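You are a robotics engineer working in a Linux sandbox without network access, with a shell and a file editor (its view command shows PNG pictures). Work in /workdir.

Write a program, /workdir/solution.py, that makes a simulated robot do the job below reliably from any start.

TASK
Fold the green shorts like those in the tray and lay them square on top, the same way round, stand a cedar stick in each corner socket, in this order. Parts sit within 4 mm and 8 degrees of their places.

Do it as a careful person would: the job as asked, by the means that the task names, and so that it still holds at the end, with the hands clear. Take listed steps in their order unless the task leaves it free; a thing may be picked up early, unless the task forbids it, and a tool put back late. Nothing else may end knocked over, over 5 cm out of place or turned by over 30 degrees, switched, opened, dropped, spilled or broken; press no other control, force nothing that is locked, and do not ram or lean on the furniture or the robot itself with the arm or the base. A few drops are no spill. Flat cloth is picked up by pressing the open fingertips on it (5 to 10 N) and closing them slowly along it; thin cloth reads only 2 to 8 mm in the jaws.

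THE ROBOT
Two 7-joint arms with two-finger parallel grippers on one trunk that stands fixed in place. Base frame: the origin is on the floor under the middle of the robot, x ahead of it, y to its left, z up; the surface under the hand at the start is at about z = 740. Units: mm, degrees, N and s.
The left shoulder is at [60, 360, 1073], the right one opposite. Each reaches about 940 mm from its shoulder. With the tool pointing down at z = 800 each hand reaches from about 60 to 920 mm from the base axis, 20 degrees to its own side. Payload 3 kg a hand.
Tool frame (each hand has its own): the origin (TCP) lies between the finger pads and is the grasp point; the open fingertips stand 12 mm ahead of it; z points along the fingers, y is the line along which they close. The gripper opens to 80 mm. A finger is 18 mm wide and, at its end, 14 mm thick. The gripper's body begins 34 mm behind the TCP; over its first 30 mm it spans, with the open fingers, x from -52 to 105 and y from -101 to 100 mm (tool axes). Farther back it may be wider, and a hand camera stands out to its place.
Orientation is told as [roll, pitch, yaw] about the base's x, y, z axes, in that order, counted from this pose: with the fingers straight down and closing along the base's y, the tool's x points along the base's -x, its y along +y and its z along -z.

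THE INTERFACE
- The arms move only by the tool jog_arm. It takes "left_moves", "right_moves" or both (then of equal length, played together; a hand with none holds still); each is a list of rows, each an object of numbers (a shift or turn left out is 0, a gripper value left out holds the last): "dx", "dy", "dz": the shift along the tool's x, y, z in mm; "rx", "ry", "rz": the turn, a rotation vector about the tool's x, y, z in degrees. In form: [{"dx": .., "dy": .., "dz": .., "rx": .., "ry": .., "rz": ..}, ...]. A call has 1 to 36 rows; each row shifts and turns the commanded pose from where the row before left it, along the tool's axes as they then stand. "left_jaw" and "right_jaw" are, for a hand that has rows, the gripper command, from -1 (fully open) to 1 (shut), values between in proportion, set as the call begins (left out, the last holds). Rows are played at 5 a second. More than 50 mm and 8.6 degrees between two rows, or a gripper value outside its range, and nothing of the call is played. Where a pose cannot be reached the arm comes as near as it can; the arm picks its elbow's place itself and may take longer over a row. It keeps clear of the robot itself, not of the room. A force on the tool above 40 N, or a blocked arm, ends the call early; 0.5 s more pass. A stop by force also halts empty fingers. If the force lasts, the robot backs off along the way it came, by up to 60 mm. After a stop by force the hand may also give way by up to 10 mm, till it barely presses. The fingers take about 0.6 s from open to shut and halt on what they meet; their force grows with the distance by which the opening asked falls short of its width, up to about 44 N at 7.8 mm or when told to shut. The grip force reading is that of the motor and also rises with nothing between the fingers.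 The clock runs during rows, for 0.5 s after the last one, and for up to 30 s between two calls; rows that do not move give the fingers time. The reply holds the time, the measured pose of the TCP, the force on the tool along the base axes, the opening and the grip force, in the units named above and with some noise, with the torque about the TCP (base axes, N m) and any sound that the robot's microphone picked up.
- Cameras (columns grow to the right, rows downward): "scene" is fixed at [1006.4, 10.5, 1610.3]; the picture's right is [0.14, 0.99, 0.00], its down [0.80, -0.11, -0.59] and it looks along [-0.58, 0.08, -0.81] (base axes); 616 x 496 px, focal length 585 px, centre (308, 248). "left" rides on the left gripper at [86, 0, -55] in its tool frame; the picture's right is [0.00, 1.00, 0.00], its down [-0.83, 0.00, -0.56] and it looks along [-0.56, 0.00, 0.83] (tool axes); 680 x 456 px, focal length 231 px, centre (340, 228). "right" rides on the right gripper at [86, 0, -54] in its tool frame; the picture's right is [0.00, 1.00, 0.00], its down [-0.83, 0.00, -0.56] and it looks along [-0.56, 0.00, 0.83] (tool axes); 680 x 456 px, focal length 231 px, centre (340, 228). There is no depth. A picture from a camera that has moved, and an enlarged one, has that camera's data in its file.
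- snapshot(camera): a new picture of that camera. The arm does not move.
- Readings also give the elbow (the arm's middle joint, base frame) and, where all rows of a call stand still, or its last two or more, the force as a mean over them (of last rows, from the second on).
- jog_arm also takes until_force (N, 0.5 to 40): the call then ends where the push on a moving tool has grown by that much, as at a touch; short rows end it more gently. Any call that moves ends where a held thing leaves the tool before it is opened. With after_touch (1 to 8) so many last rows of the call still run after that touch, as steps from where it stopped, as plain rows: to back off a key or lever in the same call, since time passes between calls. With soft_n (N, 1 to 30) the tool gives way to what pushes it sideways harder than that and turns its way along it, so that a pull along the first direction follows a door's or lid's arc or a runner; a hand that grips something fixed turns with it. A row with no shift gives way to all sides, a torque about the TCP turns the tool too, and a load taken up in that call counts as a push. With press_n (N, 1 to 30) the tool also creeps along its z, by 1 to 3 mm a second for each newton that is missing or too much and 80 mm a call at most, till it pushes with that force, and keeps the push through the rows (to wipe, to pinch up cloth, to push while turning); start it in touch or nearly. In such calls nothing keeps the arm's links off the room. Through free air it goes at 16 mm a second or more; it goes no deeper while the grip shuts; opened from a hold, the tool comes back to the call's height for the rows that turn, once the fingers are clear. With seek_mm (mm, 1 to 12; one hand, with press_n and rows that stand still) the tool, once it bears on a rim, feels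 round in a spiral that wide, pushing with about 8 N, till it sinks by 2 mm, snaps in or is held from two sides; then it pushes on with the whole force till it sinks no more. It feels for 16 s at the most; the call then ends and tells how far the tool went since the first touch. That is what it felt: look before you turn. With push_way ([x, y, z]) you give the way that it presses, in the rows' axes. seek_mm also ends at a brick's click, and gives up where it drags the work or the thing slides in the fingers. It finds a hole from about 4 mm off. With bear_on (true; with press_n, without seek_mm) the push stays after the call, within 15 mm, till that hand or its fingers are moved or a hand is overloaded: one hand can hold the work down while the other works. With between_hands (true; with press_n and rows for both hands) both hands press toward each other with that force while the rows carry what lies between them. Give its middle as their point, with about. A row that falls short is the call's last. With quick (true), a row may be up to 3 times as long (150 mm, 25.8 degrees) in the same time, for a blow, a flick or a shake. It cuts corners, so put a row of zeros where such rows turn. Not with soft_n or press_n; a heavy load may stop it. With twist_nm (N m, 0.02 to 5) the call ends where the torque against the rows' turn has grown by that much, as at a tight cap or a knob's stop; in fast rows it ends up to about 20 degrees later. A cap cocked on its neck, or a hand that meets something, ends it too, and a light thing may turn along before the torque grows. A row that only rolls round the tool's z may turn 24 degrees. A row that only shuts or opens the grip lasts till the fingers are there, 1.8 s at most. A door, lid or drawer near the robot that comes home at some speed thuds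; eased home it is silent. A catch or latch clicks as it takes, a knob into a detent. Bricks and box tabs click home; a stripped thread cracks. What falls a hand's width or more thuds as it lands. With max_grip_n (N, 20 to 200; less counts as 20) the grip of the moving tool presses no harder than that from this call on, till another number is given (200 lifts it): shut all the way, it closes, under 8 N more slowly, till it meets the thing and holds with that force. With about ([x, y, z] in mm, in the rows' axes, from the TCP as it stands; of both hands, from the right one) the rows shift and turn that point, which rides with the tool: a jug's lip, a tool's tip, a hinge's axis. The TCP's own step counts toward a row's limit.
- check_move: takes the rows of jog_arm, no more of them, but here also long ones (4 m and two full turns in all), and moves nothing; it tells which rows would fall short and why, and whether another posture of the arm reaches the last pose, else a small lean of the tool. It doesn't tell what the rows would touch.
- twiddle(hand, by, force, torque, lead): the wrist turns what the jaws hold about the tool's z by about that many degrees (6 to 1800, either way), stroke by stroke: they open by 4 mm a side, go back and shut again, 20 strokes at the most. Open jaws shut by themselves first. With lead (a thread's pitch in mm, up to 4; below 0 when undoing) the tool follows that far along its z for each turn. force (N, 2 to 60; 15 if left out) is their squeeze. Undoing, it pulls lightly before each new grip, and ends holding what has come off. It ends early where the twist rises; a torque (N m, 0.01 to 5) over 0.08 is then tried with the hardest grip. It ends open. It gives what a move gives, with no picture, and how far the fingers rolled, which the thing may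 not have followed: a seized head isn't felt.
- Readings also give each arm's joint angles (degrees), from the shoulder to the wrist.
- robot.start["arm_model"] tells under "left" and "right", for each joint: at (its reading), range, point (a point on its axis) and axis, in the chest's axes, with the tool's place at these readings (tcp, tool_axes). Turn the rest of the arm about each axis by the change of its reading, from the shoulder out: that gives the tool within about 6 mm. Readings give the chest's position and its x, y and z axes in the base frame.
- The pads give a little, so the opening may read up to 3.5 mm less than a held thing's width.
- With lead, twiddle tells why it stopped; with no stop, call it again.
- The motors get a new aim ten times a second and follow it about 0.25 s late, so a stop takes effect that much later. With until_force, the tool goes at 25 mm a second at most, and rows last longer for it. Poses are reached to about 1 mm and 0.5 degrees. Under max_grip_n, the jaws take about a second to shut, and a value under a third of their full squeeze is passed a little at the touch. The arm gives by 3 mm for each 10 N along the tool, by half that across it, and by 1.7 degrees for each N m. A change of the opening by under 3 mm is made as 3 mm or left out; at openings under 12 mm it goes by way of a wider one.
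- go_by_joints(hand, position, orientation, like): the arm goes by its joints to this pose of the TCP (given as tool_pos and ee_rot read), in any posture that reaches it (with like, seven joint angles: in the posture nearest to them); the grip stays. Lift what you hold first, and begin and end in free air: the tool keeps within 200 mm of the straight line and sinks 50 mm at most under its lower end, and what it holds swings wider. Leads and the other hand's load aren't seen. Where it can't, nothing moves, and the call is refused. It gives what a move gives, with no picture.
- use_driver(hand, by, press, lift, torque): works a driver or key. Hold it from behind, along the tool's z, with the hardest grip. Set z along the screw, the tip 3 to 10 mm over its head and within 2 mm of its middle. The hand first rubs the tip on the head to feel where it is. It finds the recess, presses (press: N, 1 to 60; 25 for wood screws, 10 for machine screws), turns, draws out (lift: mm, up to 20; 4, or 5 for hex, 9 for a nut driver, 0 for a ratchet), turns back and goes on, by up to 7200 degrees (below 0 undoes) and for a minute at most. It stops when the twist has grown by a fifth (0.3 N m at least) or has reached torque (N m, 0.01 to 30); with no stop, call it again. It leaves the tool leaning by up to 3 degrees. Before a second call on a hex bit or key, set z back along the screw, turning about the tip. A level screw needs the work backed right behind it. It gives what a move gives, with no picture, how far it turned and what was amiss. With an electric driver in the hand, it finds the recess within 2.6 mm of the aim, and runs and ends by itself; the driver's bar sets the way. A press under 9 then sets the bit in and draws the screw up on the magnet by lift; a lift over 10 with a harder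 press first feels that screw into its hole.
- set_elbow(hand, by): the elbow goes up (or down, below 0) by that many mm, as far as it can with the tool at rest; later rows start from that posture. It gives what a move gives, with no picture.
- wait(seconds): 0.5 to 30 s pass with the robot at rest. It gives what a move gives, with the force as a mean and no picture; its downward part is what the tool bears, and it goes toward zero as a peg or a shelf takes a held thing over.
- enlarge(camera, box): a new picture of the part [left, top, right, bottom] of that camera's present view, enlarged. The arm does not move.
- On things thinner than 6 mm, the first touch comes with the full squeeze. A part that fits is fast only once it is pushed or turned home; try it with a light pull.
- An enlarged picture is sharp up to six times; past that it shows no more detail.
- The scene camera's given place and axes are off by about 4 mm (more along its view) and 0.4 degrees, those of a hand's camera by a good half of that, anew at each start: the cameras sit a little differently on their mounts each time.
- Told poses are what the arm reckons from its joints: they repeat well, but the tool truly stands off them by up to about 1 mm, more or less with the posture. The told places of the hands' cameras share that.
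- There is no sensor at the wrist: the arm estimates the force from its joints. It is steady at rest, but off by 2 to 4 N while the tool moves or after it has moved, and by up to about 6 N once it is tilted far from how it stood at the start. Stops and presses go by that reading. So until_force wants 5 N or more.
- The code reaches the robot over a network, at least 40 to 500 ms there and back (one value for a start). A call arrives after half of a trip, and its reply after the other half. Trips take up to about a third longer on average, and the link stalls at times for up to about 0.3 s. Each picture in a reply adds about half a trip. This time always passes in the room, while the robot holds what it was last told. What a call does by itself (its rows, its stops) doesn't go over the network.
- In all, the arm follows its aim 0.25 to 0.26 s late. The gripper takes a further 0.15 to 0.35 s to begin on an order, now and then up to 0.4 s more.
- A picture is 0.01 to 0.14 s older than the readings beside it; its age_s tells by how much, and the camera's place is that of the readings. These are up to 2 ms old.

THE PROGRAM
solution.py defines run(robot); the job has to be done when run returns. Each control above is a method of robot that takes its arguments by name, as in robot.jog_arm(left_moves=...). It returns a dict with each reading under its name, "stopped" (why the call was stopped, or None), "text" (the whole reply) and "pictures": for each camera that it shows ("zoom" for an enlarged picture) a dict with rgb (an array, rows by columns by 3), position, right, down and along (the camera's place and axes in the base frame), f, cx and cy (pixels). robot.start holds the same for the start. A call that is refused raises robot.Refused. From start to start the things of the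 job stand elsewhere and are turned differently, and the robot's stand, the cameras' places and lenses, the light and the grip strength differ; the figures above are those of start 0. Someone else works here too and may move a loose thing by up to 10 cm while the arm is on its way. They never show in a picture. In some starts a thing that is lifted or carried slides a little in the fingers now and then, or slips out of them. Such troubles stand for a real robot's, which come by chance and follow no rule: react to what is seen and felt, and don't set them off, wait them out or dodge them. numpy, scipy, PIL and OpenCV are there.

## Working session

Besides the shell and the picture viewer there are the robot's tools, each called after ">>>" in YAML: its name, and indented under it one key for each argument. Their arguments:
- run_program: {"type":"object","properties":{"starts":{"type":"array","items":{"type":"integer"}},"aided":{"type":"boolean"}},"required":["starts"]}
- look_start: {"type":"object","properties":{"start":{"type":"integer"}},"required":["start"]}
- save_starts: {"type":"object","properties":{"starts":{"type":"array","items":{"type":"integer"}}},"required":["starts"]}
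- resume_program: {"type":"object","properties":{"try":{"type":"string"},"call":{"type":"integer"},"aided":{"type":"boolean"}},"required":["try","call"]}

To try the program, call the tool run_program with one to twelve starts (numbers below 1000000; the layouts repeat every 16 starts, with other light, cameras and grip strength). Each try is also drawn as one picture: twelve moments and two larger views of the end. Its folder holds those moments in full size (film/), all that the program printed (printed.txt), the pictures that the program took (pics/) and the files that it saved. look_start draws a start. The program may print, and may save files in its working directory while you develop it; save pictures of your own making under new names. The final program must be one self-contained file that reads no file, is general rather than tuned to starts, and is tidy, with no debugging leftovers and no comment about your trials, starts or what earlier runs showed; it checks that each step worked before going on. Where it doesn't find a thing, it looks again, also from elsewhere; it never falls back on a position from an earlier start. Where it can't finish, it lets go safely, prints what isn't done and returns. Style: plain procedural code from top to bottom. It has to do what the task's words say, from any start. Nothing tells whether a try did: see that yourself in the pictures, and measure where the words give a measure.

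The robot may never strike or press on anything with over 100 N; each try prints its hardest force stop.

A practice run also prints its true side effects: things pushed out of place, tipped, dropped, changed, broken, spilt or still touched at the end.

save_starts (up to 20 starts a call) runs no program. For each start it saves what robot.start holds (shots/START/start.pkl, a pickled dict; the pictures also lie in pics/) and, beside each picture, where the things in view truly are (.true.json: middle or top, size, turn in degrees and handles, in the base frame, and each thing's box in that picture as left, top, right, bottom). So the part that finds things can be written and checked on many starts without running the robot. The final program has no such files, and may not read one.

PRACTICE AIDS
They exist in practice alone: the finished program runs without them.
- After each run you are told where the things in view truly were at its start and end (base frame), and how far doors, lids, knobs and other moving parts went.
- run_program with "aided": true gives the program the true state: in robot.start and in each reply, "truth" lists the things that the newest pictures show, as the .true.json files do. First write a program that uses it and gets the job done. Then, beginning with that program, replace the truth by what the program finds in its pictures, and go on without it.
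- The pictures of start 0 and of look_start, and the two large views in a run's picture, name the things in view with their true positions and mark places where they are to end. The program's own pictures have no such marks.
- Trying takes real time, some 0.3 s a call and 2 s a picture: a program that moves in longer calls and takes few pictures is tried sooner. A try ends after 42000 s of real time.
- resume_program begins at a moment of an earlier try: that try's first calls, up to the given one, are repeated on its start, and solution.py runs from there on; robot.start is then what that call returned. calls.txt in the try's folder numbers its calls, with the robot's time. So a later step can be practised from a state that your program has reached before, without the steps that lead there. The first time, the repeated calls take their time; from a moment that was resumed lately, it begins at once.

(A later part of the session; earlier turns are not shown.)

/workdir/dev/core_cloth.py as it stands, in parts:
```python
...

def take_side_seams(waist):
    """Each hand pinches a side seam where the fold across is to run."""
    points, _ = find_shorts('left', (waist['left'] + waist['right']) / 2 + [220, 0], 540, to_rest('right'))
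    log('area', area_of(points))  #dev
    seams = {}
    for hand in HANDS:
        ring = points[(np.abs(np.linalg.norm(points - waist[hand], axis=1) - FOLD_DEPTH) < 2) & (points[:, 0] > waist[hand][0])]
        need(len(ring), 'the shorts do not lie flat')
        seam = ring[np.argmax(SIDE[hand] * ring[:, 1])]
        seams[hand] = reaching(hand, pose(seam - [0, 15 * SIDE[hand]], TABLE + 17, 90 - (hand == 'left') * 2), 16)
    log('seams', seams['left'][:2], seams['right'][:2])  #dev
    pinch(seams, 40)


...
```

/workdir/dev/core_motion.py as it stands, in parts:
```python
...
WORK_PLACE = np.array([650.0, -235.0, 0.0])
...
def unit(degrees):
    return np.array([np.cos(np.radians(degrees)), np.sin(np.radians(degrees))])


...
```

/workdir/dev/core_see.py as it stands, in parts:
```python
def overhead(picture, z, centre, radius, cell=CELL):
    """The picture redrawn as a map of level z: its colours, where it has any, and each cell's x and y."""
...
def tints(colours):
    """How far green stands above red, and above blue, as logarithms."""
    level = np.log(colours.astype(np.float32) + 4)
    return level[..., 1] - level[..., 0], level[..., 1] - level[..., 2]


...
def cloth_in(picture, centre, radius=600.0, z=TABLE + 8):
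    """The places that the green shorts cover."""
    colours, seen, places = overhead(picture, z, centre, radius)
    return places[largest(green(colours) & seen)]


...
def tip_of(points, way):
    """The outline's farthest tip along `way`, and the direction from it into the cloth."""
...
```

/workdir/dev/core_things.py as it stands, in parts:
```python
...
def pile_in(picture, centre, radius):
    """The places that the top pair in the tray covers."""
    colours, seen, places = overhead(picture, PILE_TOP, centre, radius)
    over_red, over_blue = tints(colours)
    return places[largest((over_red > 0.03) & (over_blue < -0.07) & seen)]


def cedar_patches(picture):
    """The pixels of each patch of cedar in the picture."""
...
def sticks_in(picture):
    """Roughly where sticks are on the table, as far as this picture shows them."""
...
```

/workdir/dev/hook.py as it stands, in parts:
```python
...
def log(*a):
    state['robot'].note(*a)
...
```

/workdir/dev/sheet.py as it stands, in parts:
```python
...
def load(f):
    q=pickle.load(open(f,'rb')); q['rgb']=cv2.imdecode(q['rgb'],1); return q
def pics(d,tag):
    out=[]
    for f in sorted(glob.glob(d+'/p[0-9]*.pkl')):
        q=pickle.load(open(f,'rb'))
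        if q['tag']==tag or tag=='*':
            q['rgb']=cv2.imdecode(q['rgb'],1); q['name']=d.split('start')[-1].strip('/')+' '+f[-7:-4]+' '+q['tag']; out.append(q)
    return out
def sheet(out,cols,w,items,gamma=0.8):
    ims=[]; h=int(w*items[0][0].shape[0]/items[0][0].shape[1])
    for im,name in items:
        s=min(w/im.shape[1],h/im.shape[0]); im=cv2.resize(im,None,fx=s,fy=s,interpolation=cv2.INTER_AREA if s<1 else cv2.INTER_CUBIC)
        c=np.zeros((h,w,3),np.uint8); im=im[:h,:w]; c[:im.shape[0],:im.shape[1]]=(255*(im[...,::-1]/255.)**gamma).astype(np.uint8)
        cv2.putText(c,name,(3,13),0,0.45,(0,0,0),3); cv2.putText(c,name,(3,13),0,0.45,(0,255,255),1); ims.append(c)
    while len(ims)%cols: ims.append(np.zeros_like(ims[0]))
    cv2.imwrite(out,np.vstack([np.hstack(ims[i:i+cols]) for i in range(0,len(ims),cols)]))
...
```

```bash
cd /workdir; grep -h "# aim" runs/015_start9/log.txt | head -2; cat > tmp/aim.py <<'EOF'
import re,glob,numpy as np,ast
S=np.array([[178.5,153.5],[178.5,-153.5],[-178.5,153.5],[-178.5,-153.5]])
for d in sorted(glob.glob('runs/015_*')):
    L=open(d+'/log.txt').read().split('\n'); out=[]
    for i,l in enumerate(L):
        if l.startswith('# aim'):
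            m=re.match(r'# aim (\[.*?\]) (\S+) (\[.*?\]) (\S+) (\S+) (\[\]|\[\[.*?\]\]) (\[.*?\]) (.*)',l)
            hole,sc,dm,pitch,mis,tr,ex,st=[ast.literal_eval(x) for x in m.groups()]
            dh=min((np.array(hole[:2])-tr[0][:2]-s for s in S),key=np.linalg.norm) if tr else np.zeros(2)*np.nan
            ds=np.add(ex,dm)-st[0] if st else np.zeros(3)*np.nan
            z=re.search(r'R\[\d+\] \[[^,]*, [^,]*, ([\d.]+)',L[i+2])[1]
            out.append(f"h{dh.round(1).tolist()} s{ds.round(1).tolist()} off{dm} p{pitch} m{mis} z{z[:3]}".replace(', ',','))
    print(d[14:]); print('\n'.join('   '+o for o in out[:4]))
EOF
python tmp/aim.py; python dev/sheet.py tmp/a.png 8 225 aim_at_socket:0,aim_at_socket:1,aim_at_socket:2,aim_at_socket:3 runs/015_start{9,12,6,8,7,2}
```

```text
# aim [828.8, -87.6, 0.0] 1.0 [-0.4, -1.4, -5.4] -2.5 1.3 [[650.0, -238.0, 758.0]] [832.8, -128.8, 815.7] [[835.0, -128.0, 817.0]]
# aim [828.4, -392.7, 0.0] 1.0 [-0.6, -1.3, -6.1] -1.2 1.1 [[650.0, -239.0, 758.0]] [831.8, -343.9, 815.9] [[834.0, -343.0, 816.0]]
0
   h[-1.4,3.3] s[-1.7,1.9,-2.4] off[-4.6,1.6,-2.0] p-3.4 m1.2 z824
10
   h[-0.8,2.3] s[-0.4,0.2,-1.4] off[-1.2,0.9,0.5] p0.7 m0.3 z801
   h[1.6,1.5] s[-0.3,-0.2,-1.5] off[-1.2,1.3,-0.5] p0.8 m0.5 z803
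   h[-1.2,-0.8] s[-0.4,0.0,0.1] off[-0.3,1.2,-0.4] p-0.9 m0.3 z803
   h[1.5,-1.6] s[-0.7,-0.1,-1.7] off[-1.6,0.3,-0.8] p-0.9 m0.8 z825
11
   h[-2.8,1.5] s[-3.1,-1.0,-0.6] off[-3.3,-0.5,0.1] p1.4 m0.5 z803
   h[-2.9,-1.0] s[-2.9,-0.2,-1.0] off[-3.4,0.4,-1.1] p0.2 m1.0 z804
   h[-2.3,1.2] s[-2.8,-0.7,-1.4] off[-1.8,-0.4,-0.2] p-0.4 m1.0 z803
   h[-2.6,-1.1] s[-1.8,-0.3,-1.0] off[-0.4,-0.3,-1.0] p-1.0 m0.9 z804
12
   h[0.4,-3.2] s[-2.9,-2.0,-6.1] off[-1.5,-0.8,-5.9] p-2.7 m1.4 z809
   h[-0.8,-1.1] s[-3.5,-2.6,-5.7] off[-2.3,-0.8,-5.1] p-1.6 m1.0 z826
   h[0.0,-2.7] s[-2.4,-1.1,-5.6] off[-0.9,-1.7,-5.7] p-2.3 m1.1 z826
   h[1.1,-1.4] s[-3.1,-0.6,-5.9] off[0.9,-1.1,-4.4] p2.0 m0.8 z824
15
   h[-5.0,4.4] s[-2.8,0.0,-0.4] off[-3.1,-0.3,-0.6] p-0.7 m1.4 z804
   h[-1.0,1.6] s[-3.4,0.4,-0.4] off[-1.8,0.4,-0.4] p0.4 m0.6 z803
   h[-4.9,-0.2] s[-2.7,0.1,-0.4] off[-1.1,-0.1,0.3] p-1.0 m0.8 z803
   h[-1.0,-3.9] s[-1.9,-0.3,-1.2] off[-1.1,-0.2,-0.7] p-3.5 m0.9 z803
2
   h[-1.4,0.3] s[-2.8,0.6,-3.8] off[1.2,0.0,-3.7] p-2.0 m1.0 z825
   h[-2.0,1.1] s[-3.6,1.1,-3.6] off[-0.9,0.9,-3.7] p-0.7 m0.9 z825
   h[-1.5,0.7] s[-2.5,1.3,-3.0] off[-0.7,1.2,-2.1] p-1.6 m0.5 z805
   h[-1.9,1.7] s[-2.2,1.1,-3.9] off[0.3,0.6,-4.4] p-2.1 m1.0 z826
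3
   h[1.2,-0.5] s[-0.2,-2.5,-0.2] off[-0.7,-1.7,0.6] p-0.1 m0.6 z802
   h[-0.2,-4.1] s[-0.7,-1.6,0.5] off[-0.7,-0.3,0.3] p0.8 m0.4 z802
   h[1.1,0.4] s[0.2,-1.4,0.7] off[-1.0,-1.4,1.7] p1.1 m0.4 z801
   h[-0.6,-2.5] s[0.4,-1.7,-0.3] off[-1.5,-2.2,0.4] p-0.6 m0.8 z802
4
   h[-0.6,0.9] s[-0.6,-0.1,-2.7] off[-0.8,0.2,-2.8] p-2.5 m1.3 z806
   h[0.6,0.6] s[-1.7,0.7,-1.8] off[-2.0,0.9,-1.1] p-0.6 m0.5 z803
   h[-0.3,-0.3] s[-0.6,0.2,-2.1] off[-0.1,0.8,-1.5] p-2.1 m0.6 z824
   h[1.4,-1.3] s[-0.5,0.0,-2.4] off[-0.3,0.3,-1.7] p-2.6 m0.9 z804
6
   h[2.1,0.1] s[-0.5,-0.4,-3.3] off[-1.4,-0.4,-2.7] p-1.3 m1.5 z825
   h[2.8,2.2] s[0.7,1.3,-4.4] off[1.3,0.4,-4.4] p-5.7 m2.1 z823
   h[-2.6,-3.4] s[nan,nan,nan] off[-22.7,-0.8,-4.5] p-37.2 m2.8 z816
   h[-3.2,-4.9] s[-1.3,-1.0,-3.1] off[-2.1,-0.1,-2.7] p-4.0 m1.5 z825
7
   h[-1.1,0.1] s[-3.1,-0.3,-6.1] off[-1.3,-0.1,-5.3] p-2.1 m1.4 z826
   h[0.0,1.8] s[-3.4,-0.1,-5.0] off[-3.5,0.3,-3.6] p-1.5 m0.8 z825
   h[-1.0,-1.0] s[-1.9,-0.7,-4.4] off[0.4,-0.3,-4.1] p-2.7 m1.0 z807
   h[-0.3,0.2] s[-3.0,-0.8,-4.9] off[0.1,-0.4,-4.4] p-2.9 m1.0 z825
8
   h[0.1,2.4] s[-0.2,0.5,-1.4] off[-1.9,0.3,-0.7] p-1.2 m1.2 z803
   h[0.9,-0.3] s[-0.1,0.2,-0.9] off[-1.2,0.9,-0.6] p-0.9 m1.6 z825
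   h[1.4,4.5] s[3.8,0.0,-5.8] off[0.8,0.1,-4.4] p-15.8 m1.7 z811
   h[-2.0,1.8] s[0.0,0.5,0.2] off[-1.4,0.5,0.2] p-0.1 m0.9 z801
9
   h[0.3,-3.1] s[-2.6,-2.2,-6.7] off[-0.4,-1.4,-5.4] p-2.5 m1.3 z825
   h[-0.1,-0.2] s[-2.8,-2.2,-6.2] off[-0.6,-1.3,-6.1] p-1.2 m1.1 z827
   h[0.5,-1.6] s[-1.8,-1.2,-5.1] off[0.6,-2.0,-4.9] p-2.9 m1.1 z826
   h[-0.1,0.8] s[-1.9,-1.6,-5.5] off[-0.1,-1.7,-6.2] p-1.5 m1.3 z826
```

View /workdir/tmp/a.png

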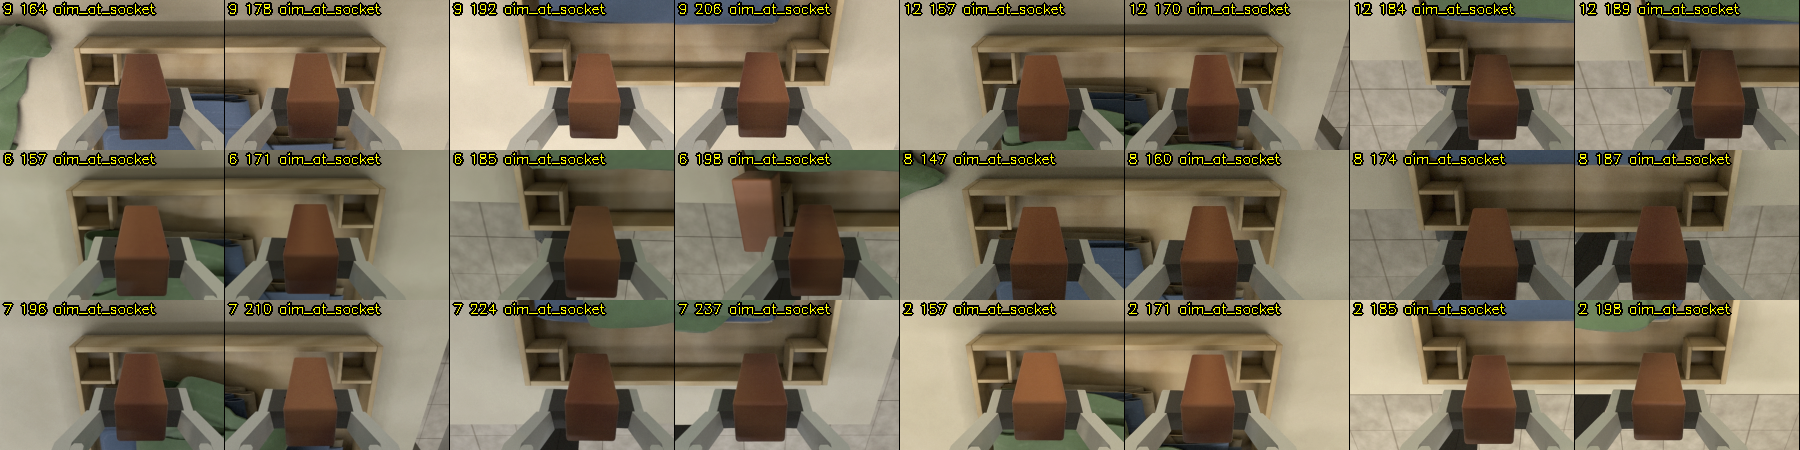

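```bash
cd /workdir; sed -n '/^19 t/,/^42 t/p' runs/015_start0/log.txt | sed -E 's/ q\[[^]]*\]//g; s/ TRUE.*//; s/jog_arm //' | cut -c1-170 | grep -v snapshot; grep -h "^# .*seek\|^# .*first touch" runs/015_start{12,10,2,0}/log.txt | cut -c1-420 | head -4; sed -n '/^235 t/,/^238 t/p' runs/015_start10/log.txt | sed -E 's/ q\[[^]]*\]//g; s/ TRUE.*//; s/jog_arm //' | cut -c1-430;  python dev/sheet.py tmp/a.png 8 225 look_at_stick:1,look_at_stick:2,look_at_stick:3,look_at_stick:4,look_at_stick:5,look_at_stick:6,look_at_stick:7,look_at_stick:8 runs/015_start{0,7,6}
```

```text
19 t=29.1 enlarge <look_at_stick> {'camera': 'right'} tag=look_at_stick
# stick [466.5, -102.1, 771.0] 33.6 1.0 [([465.0, -102.0, 771.0], -147.0)]
# plan 11.6 [466.5, -102.1, 791.0, 33.6, -11.7, -7.7] [665.0, -457.0, 798.0, 90.0, -0.0, -14.0]
20 t=30.8 <carry_stick> {'right_jaw': -0.3} | R[4] [467.0, -101.9, 861.9] [0.0, 13.7, 33.8] F[-0.7, -0.9, 1.7] w52.0
21 t=32.2 <carry_stick> {} | R[4] [466.2, -102.2, 790.0] [0.0, 14.0, 33.3] F[-0.5, 0.1, 1.4] w52.0
22 t=34.0 <carry_stick> {'max_grip_n': 200, 'right_jaw': 1.0} | R[1] [466.2, -102.1, 789.7] [0.1, 14.0, 33.4] F[0.1, 0.0, 1.4] w28.1
23 t=36.1 <carry_stick> {} | R[17] [473.8, -277.2, 799.2] [-0.1, 14.2, 52.4] F[0.3, 0.0, 1.0] w0.0 STOP stopped in row 7 (right hand): the held thing left the tool; the c
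24 t=37.5 <release_stick> {'right_jaw': -0.15} | R[1] [473.8, -277.5, 799.2] [-0.2, 14.3, 52.3] F[0.0, -0.1, 1.5] w46.2
25 t=38.9 <release_stick> {} | R[4] [473.7, -277.4, 874.3] [-0.2, 14.3, 52.4] F[-0.8, -1.9, -0.2] w46.2
26 t=41.8 <clear_sticks_away> {} | R[11] [581.6, -82.7, 1217.9] [0.0, 21.7, 28.0] F[-0.7, -2.0, 1.5] w46.2
28 t=44.6 <look_at_stick> {} | R[10] [535.3, -175.7, 887.6] [0.3, 22.3, 21.1] F[-0.1, 0.3, 1.3] w46.2
29 t=44.6 enlarge <look_at_stick> {'camera': 'right'} tag=look_at_stick
# stick [482.5, -194.5, 771.0] -6.1 1.0 [([481.0, -194.0, 771.0], -97.0)]
# plan 9.8 [482.5, -194.5, 791.0, 83.9, -1.5, -13.9] [665.0, -457.0, 798.0, 90.0, -0.0, -14.0]
30 t=47.6 <carry_stick> {'right_jaw': -0.3} | R[11] [482.7, -194.5, 860.8] [-0.2, 14.1, 84.3] F[-0.9, -0.8, 1.7] w52.4
31 t=49.0 <carry_stick> {} | R[4] [482.5, -194.7, 790.6] [0.0, 14.3, 83.7] F[-1.0, -0.3, 1.2] w52.4
32 t=50.7 <carry_stick> {'max_grip_n': 200, 'right_jaw': 1.0} | R[1] [482.4, -194.7, 790.2] [0.0, 14.3, 83.7] F[-1.4, -0.3, 1.3] w28.1
33 t=54.1 <carry_stick> {} | R[14] [665.3, -456.7, 798.6] [0.0, 13.7, 90.2] F[-4.3, -1.0, 5.6] w27.2
34 t=55.3 <park_stick> {} | R[3] [665.8, -458.2, 797.6] [-0.1, 13.6, 90.3] F[-7.3, -4.7, 18.2] w27.2
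35 t=56.9 <release_stick> {'right_jaw': -0.15} | R[1] [666.0, -458.1, 797.5] [-0.1, 13.5, 90.3] F[-2.1, -1.6, 2.7] w46.2
36 t=58.3 <release_stick> {} | R[4] [665.3, -456.2, 865.4] [-0.1, 13.5, 90.3] F[-0.2, -1.4, 0.4] w46.2
37 t=61.6 <clear_sticks_away> {} | R[13] [584.6, -80.5, 1216.1] [-0.3, 22.5, 27.7] F[-2.4, -1.5, 1.2] w46.2
39 t=64.4 <look_at_stick> {} | R[10] [516.5, 27.4, 888.3] [-0.1, 22.0, 40.1] F[0.1, -2.4, 1.4] w46.2
40 t=64.4 enlarge <look_at_stick> {'camera': 'right'} tag=look_at_stick
# stick [468.8, -10.7, 754.0] 73.8 0.0 [([467.0, -11.0, 754.0], 73.0)]
# plan 21.0 [474.4, 8.5, 758.0, 73.8, -10.6, -36.5] [595.0, -457.0, 891.0, 90.0, 0.0, 38.0]
41 t=66.8 <carry_stick> {'right_jaw': -0.3} | R[8] [475.0, 8.1, 828.0] [0.1, 37.8, 74.0] F[-1.4, -0.6, 1.7] w52.2
42 t=68.2 <carry_stick> {} | R[4] [473.7, 8.9, 758.0] [-0.2, 37.7, 73.8] F[-1.0, -1.1, 3.1] w52.2
# 8, -155.3] | right_elbow: [350.2, -491.8, 1142.9] | right joints allow a turn about the tool's z of: [320.0, -50.0] | the right tool went since the first touch: [-3.4, -2.0, -30.3] | chest position: [-0.0, 0.1, 1073.1] | chest axes: [[1.0, 0.0, 0.0], [0.0, 1.0, 0.0], [0.0, 0.0, 1.0]] | stopped in row 3 (right hand): it sank and bears again, or is held from two sides; the commanded pose is now the measured one
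# 4, -0.19, -0.07] | right_grip_width: 27.9 | right_finger_force: 24.4 | right_joint angles: [-15.9, 26.8, 45.1, 137.2, -70.0, 25.8, -91.3] | right_elbow: [263.1, -357.0, 1329.1] | right joints allow a turn about the tool's z of: [310.0, -120.0] | the right tool went since the first touch: [0.0, 5.8, -1.5] | chest position: [-0.1, 0.1, 1073.1] | chest axes: [[1.0, 0.0, 0.0001], [0.0, 1.0, 0.0], [-0.0001, 0.0, 1.0]]
# 01, -0.15, 0.03] | right_grip_width: 27.9 | right_finger_force: 24.2 | right_joint angles: [-13.8, 26.2, 42.8, 137.3, -70.7, 24.7, -90.4] | right_elbow: [262.1, -351.9, 1330.1] | right joints allow a turn about the tool's z of: [310.0, -120.0] | the right tool went since the first touch: [4.7, 2.9, -1.7] | chest position: [-0.2, 0.1, 1073.1] | chest axes: [[1.0, 0.0, 0.0002], [0.0, 1.0, 0.0], [-0.0002, 0.0, 1.0]]
#  0.0] | right_grip_width: 27.9 | right_finger_force: 23.7 | right_joint angles: [-17.2, 28.0, 47.2, 136.4, -54.1, 29.6, -104.1] | right_elbow: [266.9, -360.9, 1326.1] | right joints allow a turn about the tool's z of: [300.0, -110.0] | the right tool went since the first touch: [-4.6, -0.3, -1.5] | chest position: [-0.2, -0.1, 1073.1] | chest axes: [[1.0, 0.0, 0.0002], [0.0, 1.0, 0.0002], [-0.0002, -0.0002, 1.0]]
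235 t=528.2 <socket_stick> {'until_force': 6} | R[8] [475.2, -385.4, 825.4] [-0.1, 13.9, -179.6] F[1.1, -1.0, 1.0] w28.0 STOP stopped in row 4 (right hand): the force on the tool changed by as much as was a
236 t=547.6 <socket_stick> {'press_n': 9, 'seek_mm': 5, 'right_jaw': 1.0} | R[3] [477.2, -385.8, 796.1] [-0.4, 14.0, 179.7] F[-2.6, 4.0, 7.4] w28.0
# _finger_force: 23.7 | right_joint angles: [-43.9, 21.7, 25.3, 147.1, -89.1, 3.7, -112.3] | right_elbow: [219.2, -464.0, 1339.2] | right joints allow a turn about the tool's z of: [230.0, -100.0] | the right tool went since the first touch: [2.3, -0.1, -0.5] | chest position: [-0.4, 0.1, 1072.9] | chest axes: [[1.0, 0.0, 0.0003], [0.0, 1.0, -0.0002], [-0.0003, 0.0002, 1.0]] | stops so far: 1, the hardest at 68 N
237 t=549.1 <release_stick> {'right_jaw': -0.15} | R[1] [477.1, -385.9, 796.0] [-0.4, 14.0, 179.8] F[1.7, -1.4, 0.5] w46.0
238 t=550.6 <release_stick> {} | R[4] [478.9, -389.6, 869.1] [-0.4, 14.0, 179.2] F[0.7, -1.4, -0.6] w46.0
```

View /workdir/tmp/a.png

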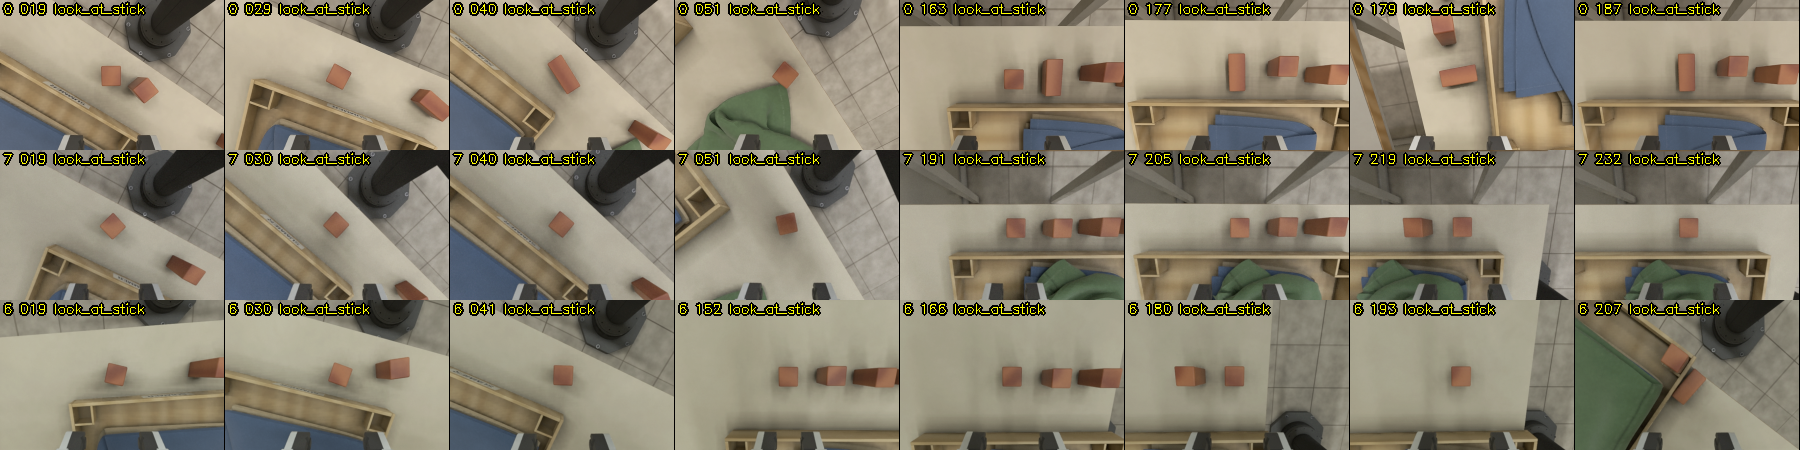

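```bash
cd /workdir; sed -n '359,362p' runs/014_start9/solution.py; cat > tmp/sp.py <<'EOF'
import re,glob,sys,numpy as np
for d in sorted(glob.glob('runs/01[234]_*')):
    L=open(d+'/log.txt').read().split('\n'); out=[]
    for i,l in enumerate(L):
        m=re.findall(r'\| [LR]\[(\d+)\] \[([^\]]*)\] \[[^\]]*\] F\[([^\]]*)\] w([\d.]+)',l)
        if 'until_force' in l and len(m)==2:
            P=[np.array(eval(x[1])) for x in m]; F=[eval(x[2]) for x in m]
            if P[0][2]<1230: continue
            nx=[x for x in L[i:i+9] if 'tag=flatH' in x and 'TRUE' in x]
            if not nx: continue
            H=np.array(eval(re.search(r'H(\[\[.*?\]\])',nx[0])[1])); W=np.array(eval(re.search(r' W(\[\[.*?\]\])',nx[0])[1]))
            good=np.linalg.norm(H-W,axis=1).round()
            out.append(f"span{np.linalg.norm(P[0]-P[1]):.0f}{'S' if 'STOP' in l else ''} T{(F[1][1]-F[0][1])/2:.1f} w{m[0][3]},{m[1][3]} HW{good.astype(int).tolist()}")
    print(d[5:],' | '.join(out))
EOF
python tmp/sp.py
```

```text
def tighten(most, force):
    more = (most - span()) / 2
    move({h: [pose_of(h) + [0, SIDE[h] * more, 0, 0, 0, 0]] for h in HANDS}, step=5, ease=1, until_force=force)
    need(holding(*HANDS), 'lost in stretch'); log('span', span()); return span()
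012_start0 
012_start10 
012_start11 
012_start12 
012_start15 
012_start2 
012_start25 
012_start26 
012_start31 
012_start4 
012_start6 
012_start9 
013_start0 span623S T5.7 w2.0,4.6 HW[412, 634]
013_start10 span594S T5.2 w2.4,5.0 HW[461, 540]
013_start11 span636S T3.7 w3.5,4.2 HW[258, 630]
013_start12 span654S T4.7 w2.4,4.2 HW[255, 649]
013_start15 
013_start2 span661S T2.9 w5.1,4.5 HW[626, 543]
013_start3 span596S T5.8 w3.2,6.4 HW[256, 579] | span670S T6.9 w2.9,4.6 HW[130, 598]
013_start4 span573S T4.3 w2.5,4.3 HW[197, 557]
013_start6 span563S T4.0 w4.8,1.7 HW[357, 468] | span691S T0.2 w0.0,3.1 HW[455, 150]
013_start7 span563S T5.5 w2.4,4.8 HW[337, 494]
013_start8 span532S T5.1 w3.4,4.8 HW[428, 429]
013_start9 
014_start0 span623S T5.1 w3.9,4.6 HW[353, 642] | span638S T4.7 w3.7,3.1 HW[505, 600]
014_start10 span669S T5.8 w4.8,3.2 HW[646, 576]
014_start11 span636S T3.5 w4.5,4.0 HW[647, 543]
014_start12 span698 T4.0 w3.9,3.3 HW[601, 453]
014_start15 span608S T4.8 w4.2,6.1 HW[449, 584]
014_start2 span666S T1.9 w7.4,3.2 HW[281, 540] | span673S T4.2 w3.2,6.1 HW[671, 632]
014_start3 span696 T6.0 w7.0,3.8 HW[633, 602]
014_start4 span628S T3.5 w4.0,5.0 HW[243, 600] | span655S T5.2 w3.1,3.4 HW[619, 641]
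014_start6 span614S T5.7 w6.1,4.1 HW[319, 609] | span655S T5.8 w3.7,3.1 HW[557, 528]
014_start7 span636S T4.8 w4.1,4.1 HW[609, 638]
014_start8 span614S T2.8 w3.7,4.4 HW[510, 465]
014_start9 span647S T6.8 w2.9,3.5 HW[618, 588]
```

```bash
cd /workdir; for k in 9 10 11 15 4 0 2 3 6 12 8 7; do echo -n "$k: "; grep "pinch_take_first_corner.*max_grip" runs/015_start$k/log.txt | head -1 | sed -E 's/.*L\[5\] //; s/ q\[.*//; s/F\[[^]]*\]//' | tr '\n' ' '; grep "tag=take_first_corner" runs/015_start$k/log.txt | head -1 | sed -E 's/.*TRUE //; s/ W.*//' | tr '\n' ' ';  grep "tag=take_second_corner" runs/015_start$k/log.txt | head -1 | sed -E 's/.*TRUE //; s/ top.*//' | tr '\n' ' '; grep "pinch_take_second_corner.*max_grip" runs/015_start$k/log.txt | head -1 | sed -E 's/.*R\[5\] //; s/ q\[.*//; s/ \[[^]]*\] F\[[^]]*\]//' ; done | sed 's/, /,/g'; sed -n '/^def work/,/flatH/p' runs/014_start9/solution.py | tail -32 | cut -c1-220
```

```text
9: [559.9,288.4,753.9] [0.2,0.0,-94.9]  w2.6 H[[690,419,742],[555,266,753]] H[[537,229,741],[634,396,1172]] W[[566,336,759],[641,210,744]] N[683,285,744] [482.9,226.7,757.6] w8.1
10: [580.2,294.4,754.1] [0.3,0.0,-79.7]  w3.6 H[[643,421,742],[603,277,754]] H[[593,141,741],[657,403,1178]] W[[567,502,763],[524,181,755]] N[567,333,746] [565.1,154.8,756.1] w9.0
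11: [582.4,288.7,755.1] [0.2,-0.2,-88.4]  w6.5 H[[617,608,742],[602,272,752]] H[[570,109,743],[651,403,1168]] W[[542,444,754],[523,236,741]] N[571,355,741] [565.9,134.4,754.7] w5.5
15: [543.8,316.3,752.6] [0.1,0.0,-95.6]  w4.2 H[[717,401,744],[551,296,743]] H[[552,244,741],[640,398,1164]] W[[578,359,773],[636,240,746]] N[701,379,743] [541.0,260.1,756.7] w8.6
4: [540.1,275.7,754.1] [0.4,0.0,-104.6]  w4.1 H[[681,443,741],[534,254,764]] H[[472,182,741],[634,403,1178]] W[[690,475,741],[578,228,741]] N[604,364,742] [450.7,121.2,753.7] w7.2
0: [579.5,279.4,754.5] [0.0,-0.3,-95.4]  w4.1 H[[737,430,741],[589,256,759]] H[[560,167,741],[693,397,1174]] W[[642,263,780],[641,218,741]] N[681,263,744] [536.1,172.0,757.9] w8.2
2: [607.5,275.2,755.4] [0.4,0.3,-102.1]  w5.4 H[[711,417,750],[615,267,741]] H[[543,209,753],[698,405,1149]] W[[700,308,795],[539,324,741]] N[512,350,770] [565.5,226.9,755.1] w4.2
3: [611.1,284.3,753.5] [0.1,-0.1,-82.3]  w4.3 H[[740,408,742],[632,268,752]] H[[608,208,754],[700,406,1175]] W[[649,303,777],[650,205,741]] N[596,285,769] [573.7,241.1,758.2] w6.7
6: [674.4,279.4,753.4] [0.3,0.2,-89.2]  w3.1 H[[746,412,745],[673,256,752]] H[[624,203,741],[746,399,1183]] W[[640,267,779],[695,192,741]] N[679,211,783] [552.0,220.8,757.3] w6.5
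12: [679.6,275.4,753.4] [0.3,0.1,-83.2]  w4.8 H[[743,407,742],[691,259,752]] H[[593,136,748],[755,404,1182]] W[[676,322,761],[620,251,741]] N[611,370,742] [612.3,151.6,755.9] w3.9
8: [640.3,301.0,755.1] [0.1,0.0,-101.4]  w4.8 H[[779,463,743],[659,282,763]] H[[633,223,745],[753,404,1165]] W[[718,365,785],[735,323,741]] N[790,309,743] [612.8,247.6,761.9] w7.8
7: [588.2,237.8,754.0] [-0.1,0.0,-83.2]  w3.7 H[[688,413,762],[606,221,754]] H[[523,195,742],[658,410,1185]] W[[532,291,773],[602,178,747]] N[575,211,776] [532.4,204.3,757.5] w7.1
    move({h: [raised(p, 80), p] for h, p in ps.items()}, left_jaw=jaw(36), right_jaw=jaw(36)); grip({'left': 0, 'right': 0})
    move({h: [p + [*(T - T0), 0, 0, 0, 0]] for h, p in ps.items()}, step=20, ease=3); grip({'left': 36, 'right': 36})
    move({h: [raised(pose_of(h), 120)] for h in HANDS})
    rest = pose((480, -300), 1000, 60); park = lambda: {'right': [clear('right'), rest]}
    S = np.array([max(xe + 125, 490), 75]); yc = 285; x0 = max(xe + 60, 440); x1 = min(x0 + 390, 825); out = {'left': -90, 'right': 90}
    def two_corners(xy, turn):
        P = top('left', xy, 'heap', 480, park()); xy = P.mean(axis=0)
        tail = P[np.argmax(np.linalg.norm(P - xy, axis=1))]; at = xy + [0.55, 0.4][lane % 2] * (tail - xy)
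        p = reaching('left', pose(at, 772, easy_yaw('left', at, heading(tail - xy))), 20)
        need(travel({'left': [raised(p, 100)]}, left_jaw=jaw(60)), 'heap approach'); move({'left': [p]}); grip({'left': 0}); move({'left': [raised(p, 40)]})
        if not holding('left'): pinch({'left': raised(p, -13)}, 60, 'heap2')
        way = unit(78); path = along(S, way, [(0, 650), (50, 560), (540, 120), (620, 80)], 0)
        need(move({'left': [reaching('left', pose(xy, 1180, 0)), path[0]]}, ease=4, rest=2) and move({'left': path[1:]}, step=40, ease=3), 'lay1'); grip({'left': 60})
        P = top('left', S + way * 280, 'lay1', 450)
        p = at_tip('left', P, -way, 22); pinch({'left': p}, 60, 'h1')
        way = unit(65); path = along(S, way, [(0, 705), (35, 645), (130, 615), (380, 435)], [-20, -110][(lane // 2 + turn) % 2])
        need(move({'left': [reaching('left', pose(p[:2] + way * 100, 1050, p[3])), reaching('left', pose(p[:2] + way * 100, 1400, path[0][3]), 50), path[0]]}, ease=5, rest=2) and move({'left': path[1:]}, step=40, ease=3)
        P = top('right', S + way * 100, 'lay2', 330)
        pinch({'right': at_tip('right', P, -way, 20)}, 56, 'h2')
    def lay_by_hems():
        half = min(span(), 530) / 2 - 5
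        hems = lambda x, z: pair(x, yc, half, z, out)
        need(both({h: raised(pose_of(h), 150 if pose_of(h)[2] < 900 else 20) for h in HANDS}, hems(x0 + 40, 1290), ease=4, rest=1), 'lift')
        half = min(tighten(700, 7) * 0.87, 545) / 2
        need(both(hems(x0 - 15, 1235), ease=3, rest=3), 'lower')
        need(both(hems(x0 + 25, 1160), hems(x0 + 110, 1120), hems(x1, 1200 - (x1 - x0)), step=35, ease=3), 'layH')
        grip({'left': 70, 'right': 70})
    def spread(xy, turn):
        two_corners(xy, turn)
        for again in range(3):
            lay_by_hems()
            picture = view('left', (x0 + 130, yc), 'flatH', 520, park()); P = cloth_in(picture, (x0 + 130, yc)); need(len(P) * 4 > 85000, 'bunched')
```

```bash
cd /workdir; cat > dev/packs.py <<'EOF'
# usage: packs.py out cols px tag:i rundirs : overhead views of the packet with the blue outline (cyan) and the true pile box (white)
import sys; sys.path.insert(0,'/workdir/tmp'); from data import *
px=int(sys.argv[3]); items=[]; R=215
for d in sys.argv[5:]:
  ft=pics(d,'find_tray')
  for tg in sys.argv[4].split(','):
    t,i=tg.split(':'); ps=pics(d,t)
    if not -len(ps)<=int(i)<len(ps): continue
    p=ps[int(i)]; b=[f for f in ft if f['name'].split()[1]<p['name'].split()[1]][-1]
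    B=pile_in(b,WORK_PLACE[:2],260); c=(B.min(0)+B.max(0))/2; cell=2*R/px
    im=np.ascontiguousarray(overhead(p,790,c,R,cell)[0][:px,:px]); P=cloth_in(p,c,260,790)-c
    m=np.zeros((px,px),np.uint8); ij=((B-c+R)/cell).astype(int); m[ij[:,0],ij[:,1]]=1; m=cv2.morphologyEx(m,cv2.MORPH_CLOSE,np.ones((5,5)))
    cv2.drawContours(im,cv2.findContours(m,0,2)[0],-1,(0,255,255),1)
    cv2.rectangle(im,(int((R-158.5)/cell),int((R-139)/cell)),(int((R+158.5)/cell),int((R+139)/cell)),(255,255,255),1)
    g=T(p,'green shorts')
    for g in g:
        for q,col in zip(g['own_corners']+[g['neck']],[(255,0,0)]*2+[(0,80,255)]*2+[(255,255,0)]): cv2.circle(im,(int((q[1]-c[1]+R)/cell),int((q[0]-c[0]+R)/cell)),3,col,-1)
    print(p['name'],'blue',np.ptp(B,axis=0),'green',P.min(0),P.max(0),np.ptp(P,axis=0),g and g.get('size'))
    items.append((im,p['name']))
sheet(sys.argv[1],int(sys.argv[2]),px,items)
EOF
python dev/packs.py tmp/a.png 3 430 inspect:0 runs/015_start{2,4,6,12,10,7}; python - <<'EOF'
import sys,re; sys.path.insert(0,'/workdir/tmp'); from data import *
p=pics('runs/015_start12','inspect')[0]
for t in p['truth']:
    if 'short' in t['name']: print({k:v for k,v in t.items() if k!='box'})
for k in (2,4,6,12,10,7,11):
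    L=open(f'runs/015_start{k}/log.txt').read().split('\n')
    i=[i for i,l in enumerate(L) if l.startswith('# seams')][0]
    print(k,L[i],[l for l in L[i:] if l.startswith('# span') or l.startswith('# hems')][:2],re.findall(r'w[\d.]+',[l for l in L[i:] if 'tighten' in l][0].split('STOP')[0]), re.findall(r'q\[.*?\]',[l for l in L[i:] if '<fold_along> {} | R' in l][2]))
EOF
```

```text
2 142 inspect blue [262. 298.] green [-134. -174.] [150. 164.] [284. 338.] None
4 191 inspect blue [264. 300.] green [-164. -166.] [142. 158.] [306. 324.] None
6 142 inspect blue [266. 300.] green [-144. -150.] [164. 168.] [308. 318.] None
12 142 inspect blue [262. 296.] green [-138. -170.] [134. 162.] [272. 332.] None
10 179 inspect blue [264. 300.] green [-144. -164.] [116. 160.] [260. 324.] None
7 181 inspect blue [262. 300.] green [-138. -134.] [174. 172.] [312. 306.] None
{'name': 'green shorts', 'centre': [635.0, -210.0, 791.0], 'corners': [[779.0, -72.0, 784.0], [532.0, -87.0, 808.0], [513.0, -337.0, 806.0], [713.0, -382.0, 788.0]], 'top_z': 827.0, 'own_corners': [[713.0, -382.0, 788.0], [657.0, -399.0, 776.0], [780.0, -241.0, 814.0], [760.0, -251.0, 801.0]], 'lies_open': 0.31, 'neck': [779.0, -72.0, 784.0]}
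{'name': 'folded blue shorts', 'centre': [651.0, -234.0, 770.0], 'size': [317.0, 278.0, 16.0], 'yaw': -90.0, 'tilt': 0, 'foot_top_z': [762.0, 778.0]}
{'name': 'folded beige shorts', 'centre': [635.0, -246.0, 754.0], 'size': [317.0, 278.0, 16.0], 'yaw': -91.0, 'tilt': 0, 'foot_top_z': [743.0, 764.0]}
2 # seams [634.5, 522.6] [636.5, 44.6] ['# span 508.5', '# hems [174.5, 57.2] [178.3, -80.2]'] ['w2.6', 'w2.6'] ['q[3, 64, 44, 80, -50, 45, -84]']
4 # seams [638.4, 529.6] [630.4, 27.6] ['# span 538.4', '# hems [160.3, 56.3] [177.3, -41.7]'] ['w3.8', 'w2.7'] ['q[3, 68, 48, 77, -56, 48, -81]']
6 # seams [670.2, 508.4] [662.2, 36.4] ['# span 506.6', '# hems [179.1, 56.8] [173.2, -50.5]'] ['w2.4', 'w7.8'] ['q[4, 62, 42, 81, -48, 44, -84]']
12 # seams [662.9, 526.3] [660.9, 34.3] ['# span 532.9', '# hems [178.6, 57.6] [199.8, -42.2]'] ['w2.4', 'w2.4'] ['q[3, 66, 47, 78, -54, 48, -81]']
10 # seams [762.8, 529.7] [742.8, 31.7] ['# span 525.6', '# hems [172.2, 43.4] [196.9, -63.6]'] ['w4.0', 'w2.2'] ['q[10, 59, 34, 81, -39, 41, -86]']
7 # seams [641.4, 494.4] [643.4, 86.4] ['# span 477.2', '# hems [159.1, 84.2] [178.4, -47.3]'] ['w2.7', 'w8.2'] ['q[0, 65, 47, 82, -55, 47, -82]']
11 # seams [755.7, 542.5] [761.7, 52.5] ['# span 526.5', '# hems [180.4, 59.7] [221.9, -46.5]'] ['w4.0', 'w3.5'] ['q[32, 52, 5, 82, -2, 35, -106]']
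```

View /workdir/tmp/a.png

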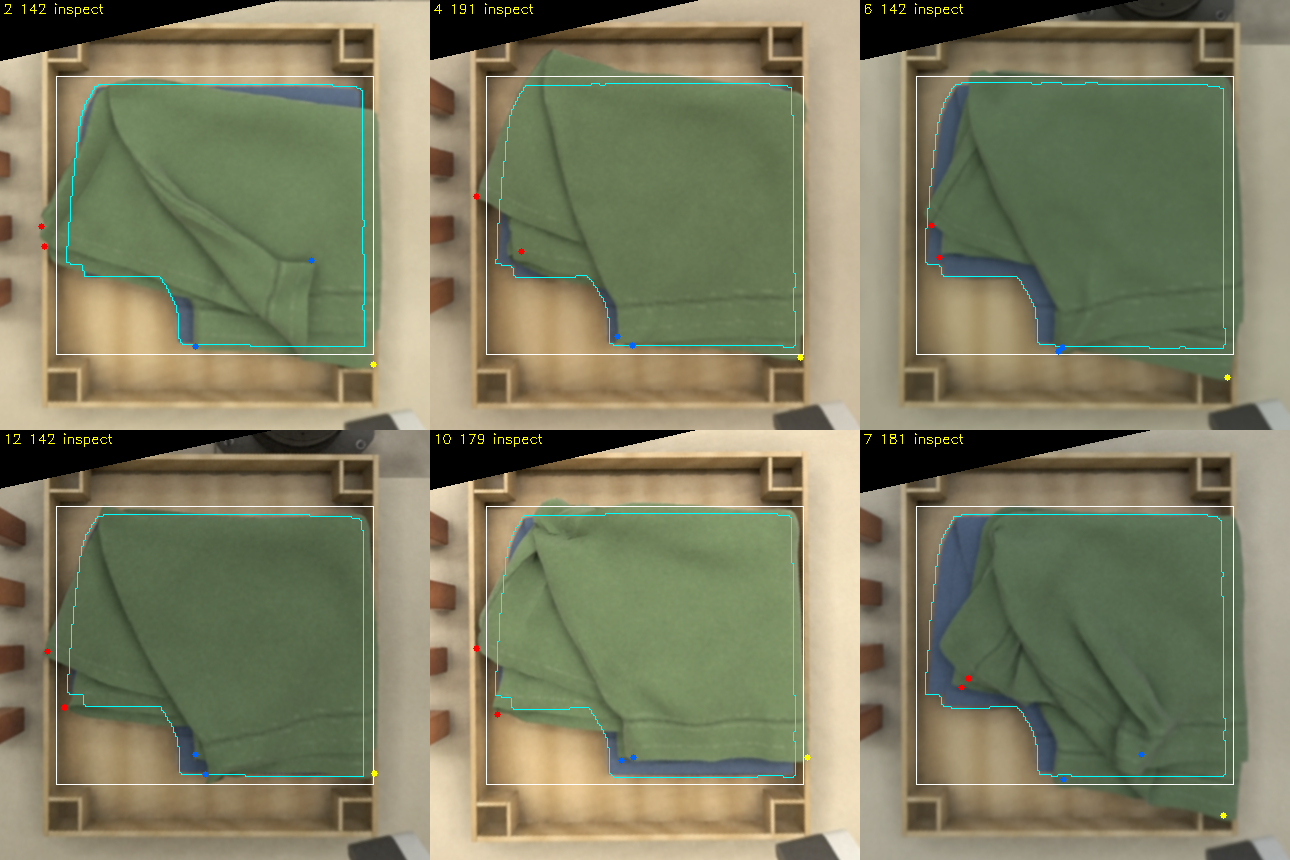

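```bash
cd /workdir; python - <<'EOF'
import sys,re; sys.path.insert(0,'/workdir/tmp'); from data import *
for k in (2,4,6,12,10,11):
    d=f'runs/015_start{k}'; L=open(d+'/log.txt').read().split('\n')
    i=[i for i,l in enumerate(L) if l.startswith('# seams')][0]
    S=np.array(eval(L[i][8:].replace('] [','],[')))
    p=pics(d,'take_side_seams')[0]; g=T(p,'green shorts')[0]; C=np.array(g['own_corners']); H=C[:2][np.argsort(-C[:2,1])]; W=C[2:][np.argsort(-C[2:,1])]
    P=cloth_in(p,(600,285)); S3=np.c_[S,[745,745]]
    hem=[np.median([P[np.abs(P[:,1]-y)<1.1,0].max() for y in s[1]+sg*np.arange(-100,0,10)])-s[0] for s,sg in zip(S,(1,-1))]
    ym=S[:,1].mean(); cr=min((P[np.abs(P[:,1]-y)<1.1,0].max(),y-ym) for y in ym+np.arange(-50,50,2))
    q=pics(d,'fold_along')[0]; g2=T(q,'green shorts')[0]
    j=[l for l in L[i:] if '<lay_folded_across>' in l and 'left_jaw' in l][0]; held=np.array([eval(x) for x in re.findall(r'[LR]\[\d+\] (\[.*?\])',j)])[:,:2]
    Q=cloth_in(q,(650,-70)); Q2=cloth_in(q,(650,-70),z=785); C2=np.array(g2['own_corners']); W2=C2[2:][np.argsort(-C2[2:,1])]
    print(k,'toW',np.linalg.norm(S3-W,axis=1).round(),'toH',np.linalg.norm(S3-H,axis=1).round(),'hem',np.round(hem),'crotch',round(cr[0]-S[:,0].mean()),cr[1].round(),'N',round(S[:,0].mean()-g['neck'][0]),g['neck'][2],'| N',round(g2['neck'][0]-held[0,0]),'W',(W2[:,0]-held[0,0]).round(),'corner',(tip_of(Q,unit(135))[0]-held[0]).round(),(tip_of(Q2,unit(225))[0]-held[1]).round(),'mid',(Q2[np.abs(Q2[:,1]-held[:,1].mean()+30)<3,0].min()-held[0,0]).round())
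EOF
```

```text
2 toW [275. 251.] toH [179. 199.] hem [192. 196.] crotch 26 0.0 N 240 739.0 | N 278 W [181. 264.] corner [ 1. 13.] [  2. -20.] mid 35.0
4 toW [287. 262.] toH [187. 172.] hem [182. 199.] crotch 22 -4.0 N 257 742.0 | N 272 W [260. 261.] corner [-0. 15.] [  0. -15.] mid 21.0
6 toW [240. 239.] toH [191. 197.] hem [182. 196.] crotch 20 16.0 N 216 685.0 | N 289 W [263. 264.] corner [-1. 19.] [ -2. -13.] mid 1.0
12 toW [248. 243.] toH [200. 204.] hem [190. 201.] crotch 22 -2.0 N 224 706.0 | N 260 W [251. 241.] corner [-2. 13.] [-0. -4.] mid 15.0
10 toW [263. 264.] toH [118. 123.] hem [105. 101.] crotch 15 -12.0 N 269 742.0 | N 243 W [236. 246.] corner [-16.  10.] [  1. -21.] mid 7.0
11 toW [267. 255.] toH [190. 206.] hem [148. 184.] crotch 29 -8.0 N 239 742.0 | N 225 W [228. 205.] corner [-11.  11.] [ -9. -19.] mid 8.0
```

```bash
cd /workdir; python - <<'EOF'
import sys,re; sys.path.insert(0,'/workdir/tmp'); from data import *
items=[]
for k,n in ((6,185),(8,174),(6,171),(6,198),(12,184),(15,152)):
    p=load(f'runs/015_start{k}/p{n:03d}.pkl'); c=cv2.GaussianBlur(p['rgb'],(0,0),1.); r,b=tints(c); im=p['rgb'].copy()
    for patch in cedar_patches(p):
        m=np.zeros(im.shape[:2],np.uint8); ij=patch.astype(int); m[ij[:,1],ij[:,0]]=1; cv2.drawContours(im,cv2.findContours(m,0,2)[0],-1,(0,255,255),2)
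    items+=[(im,f'{k}'),(np.dstack([np.clip(-r*300,0,255)]*3).astype(np.uint8),'-over_red'),(np.dstack([np.clip(128-(r+b)*400,0,255)]*3).astype(np.uint8),'sum')]
sheet('tmp/a.png',6,300,items,1)
p=load('runs/015_start0/p019.pkl'); print(np.round(sticks_in(p)),[t['centre'] for t in T(p,'cedar stick')])
p=load('runs/015_start0/p017.pkl'); print(np.round(sticks_in(p)),[t['centre'] for t in T(p,'cedar stick')])
p=load('runs/015_start0/p027.pkl'); print(np.round(sticks_in(p)),[t['centre'] for t in T(p,'cedar stick')])
EOF
```

```text
[[ 467. -102.]
 [ 456.  -41.]
 [ 459.  139.]] [[456.0, -48.0, 771.0], [465.0, -102.0, 771.0], [451.0, 175.0, 771.0], [735.0, -459.0, 771.0]]
[[ 465. -101.]
 [ 456.  -47.]
 [ 739. -461.]
 [ 451.  179.]] [[456.0, -48.0, 771.0], [465.0, -102.0, 771.0], [451.0, 175.0, 771.0], [735.0, -459.0, 771.0]]
[[ 481. -196.]
 [ 470.  -13.]
 [ 739. -462.]
 [ 452.  179.]] [[467.0, -11.0, 754.0], [481.0, -194.0, 771.0], [451.0, 175.0, 771.0], [735.0, -459.0, 771.0]]
```

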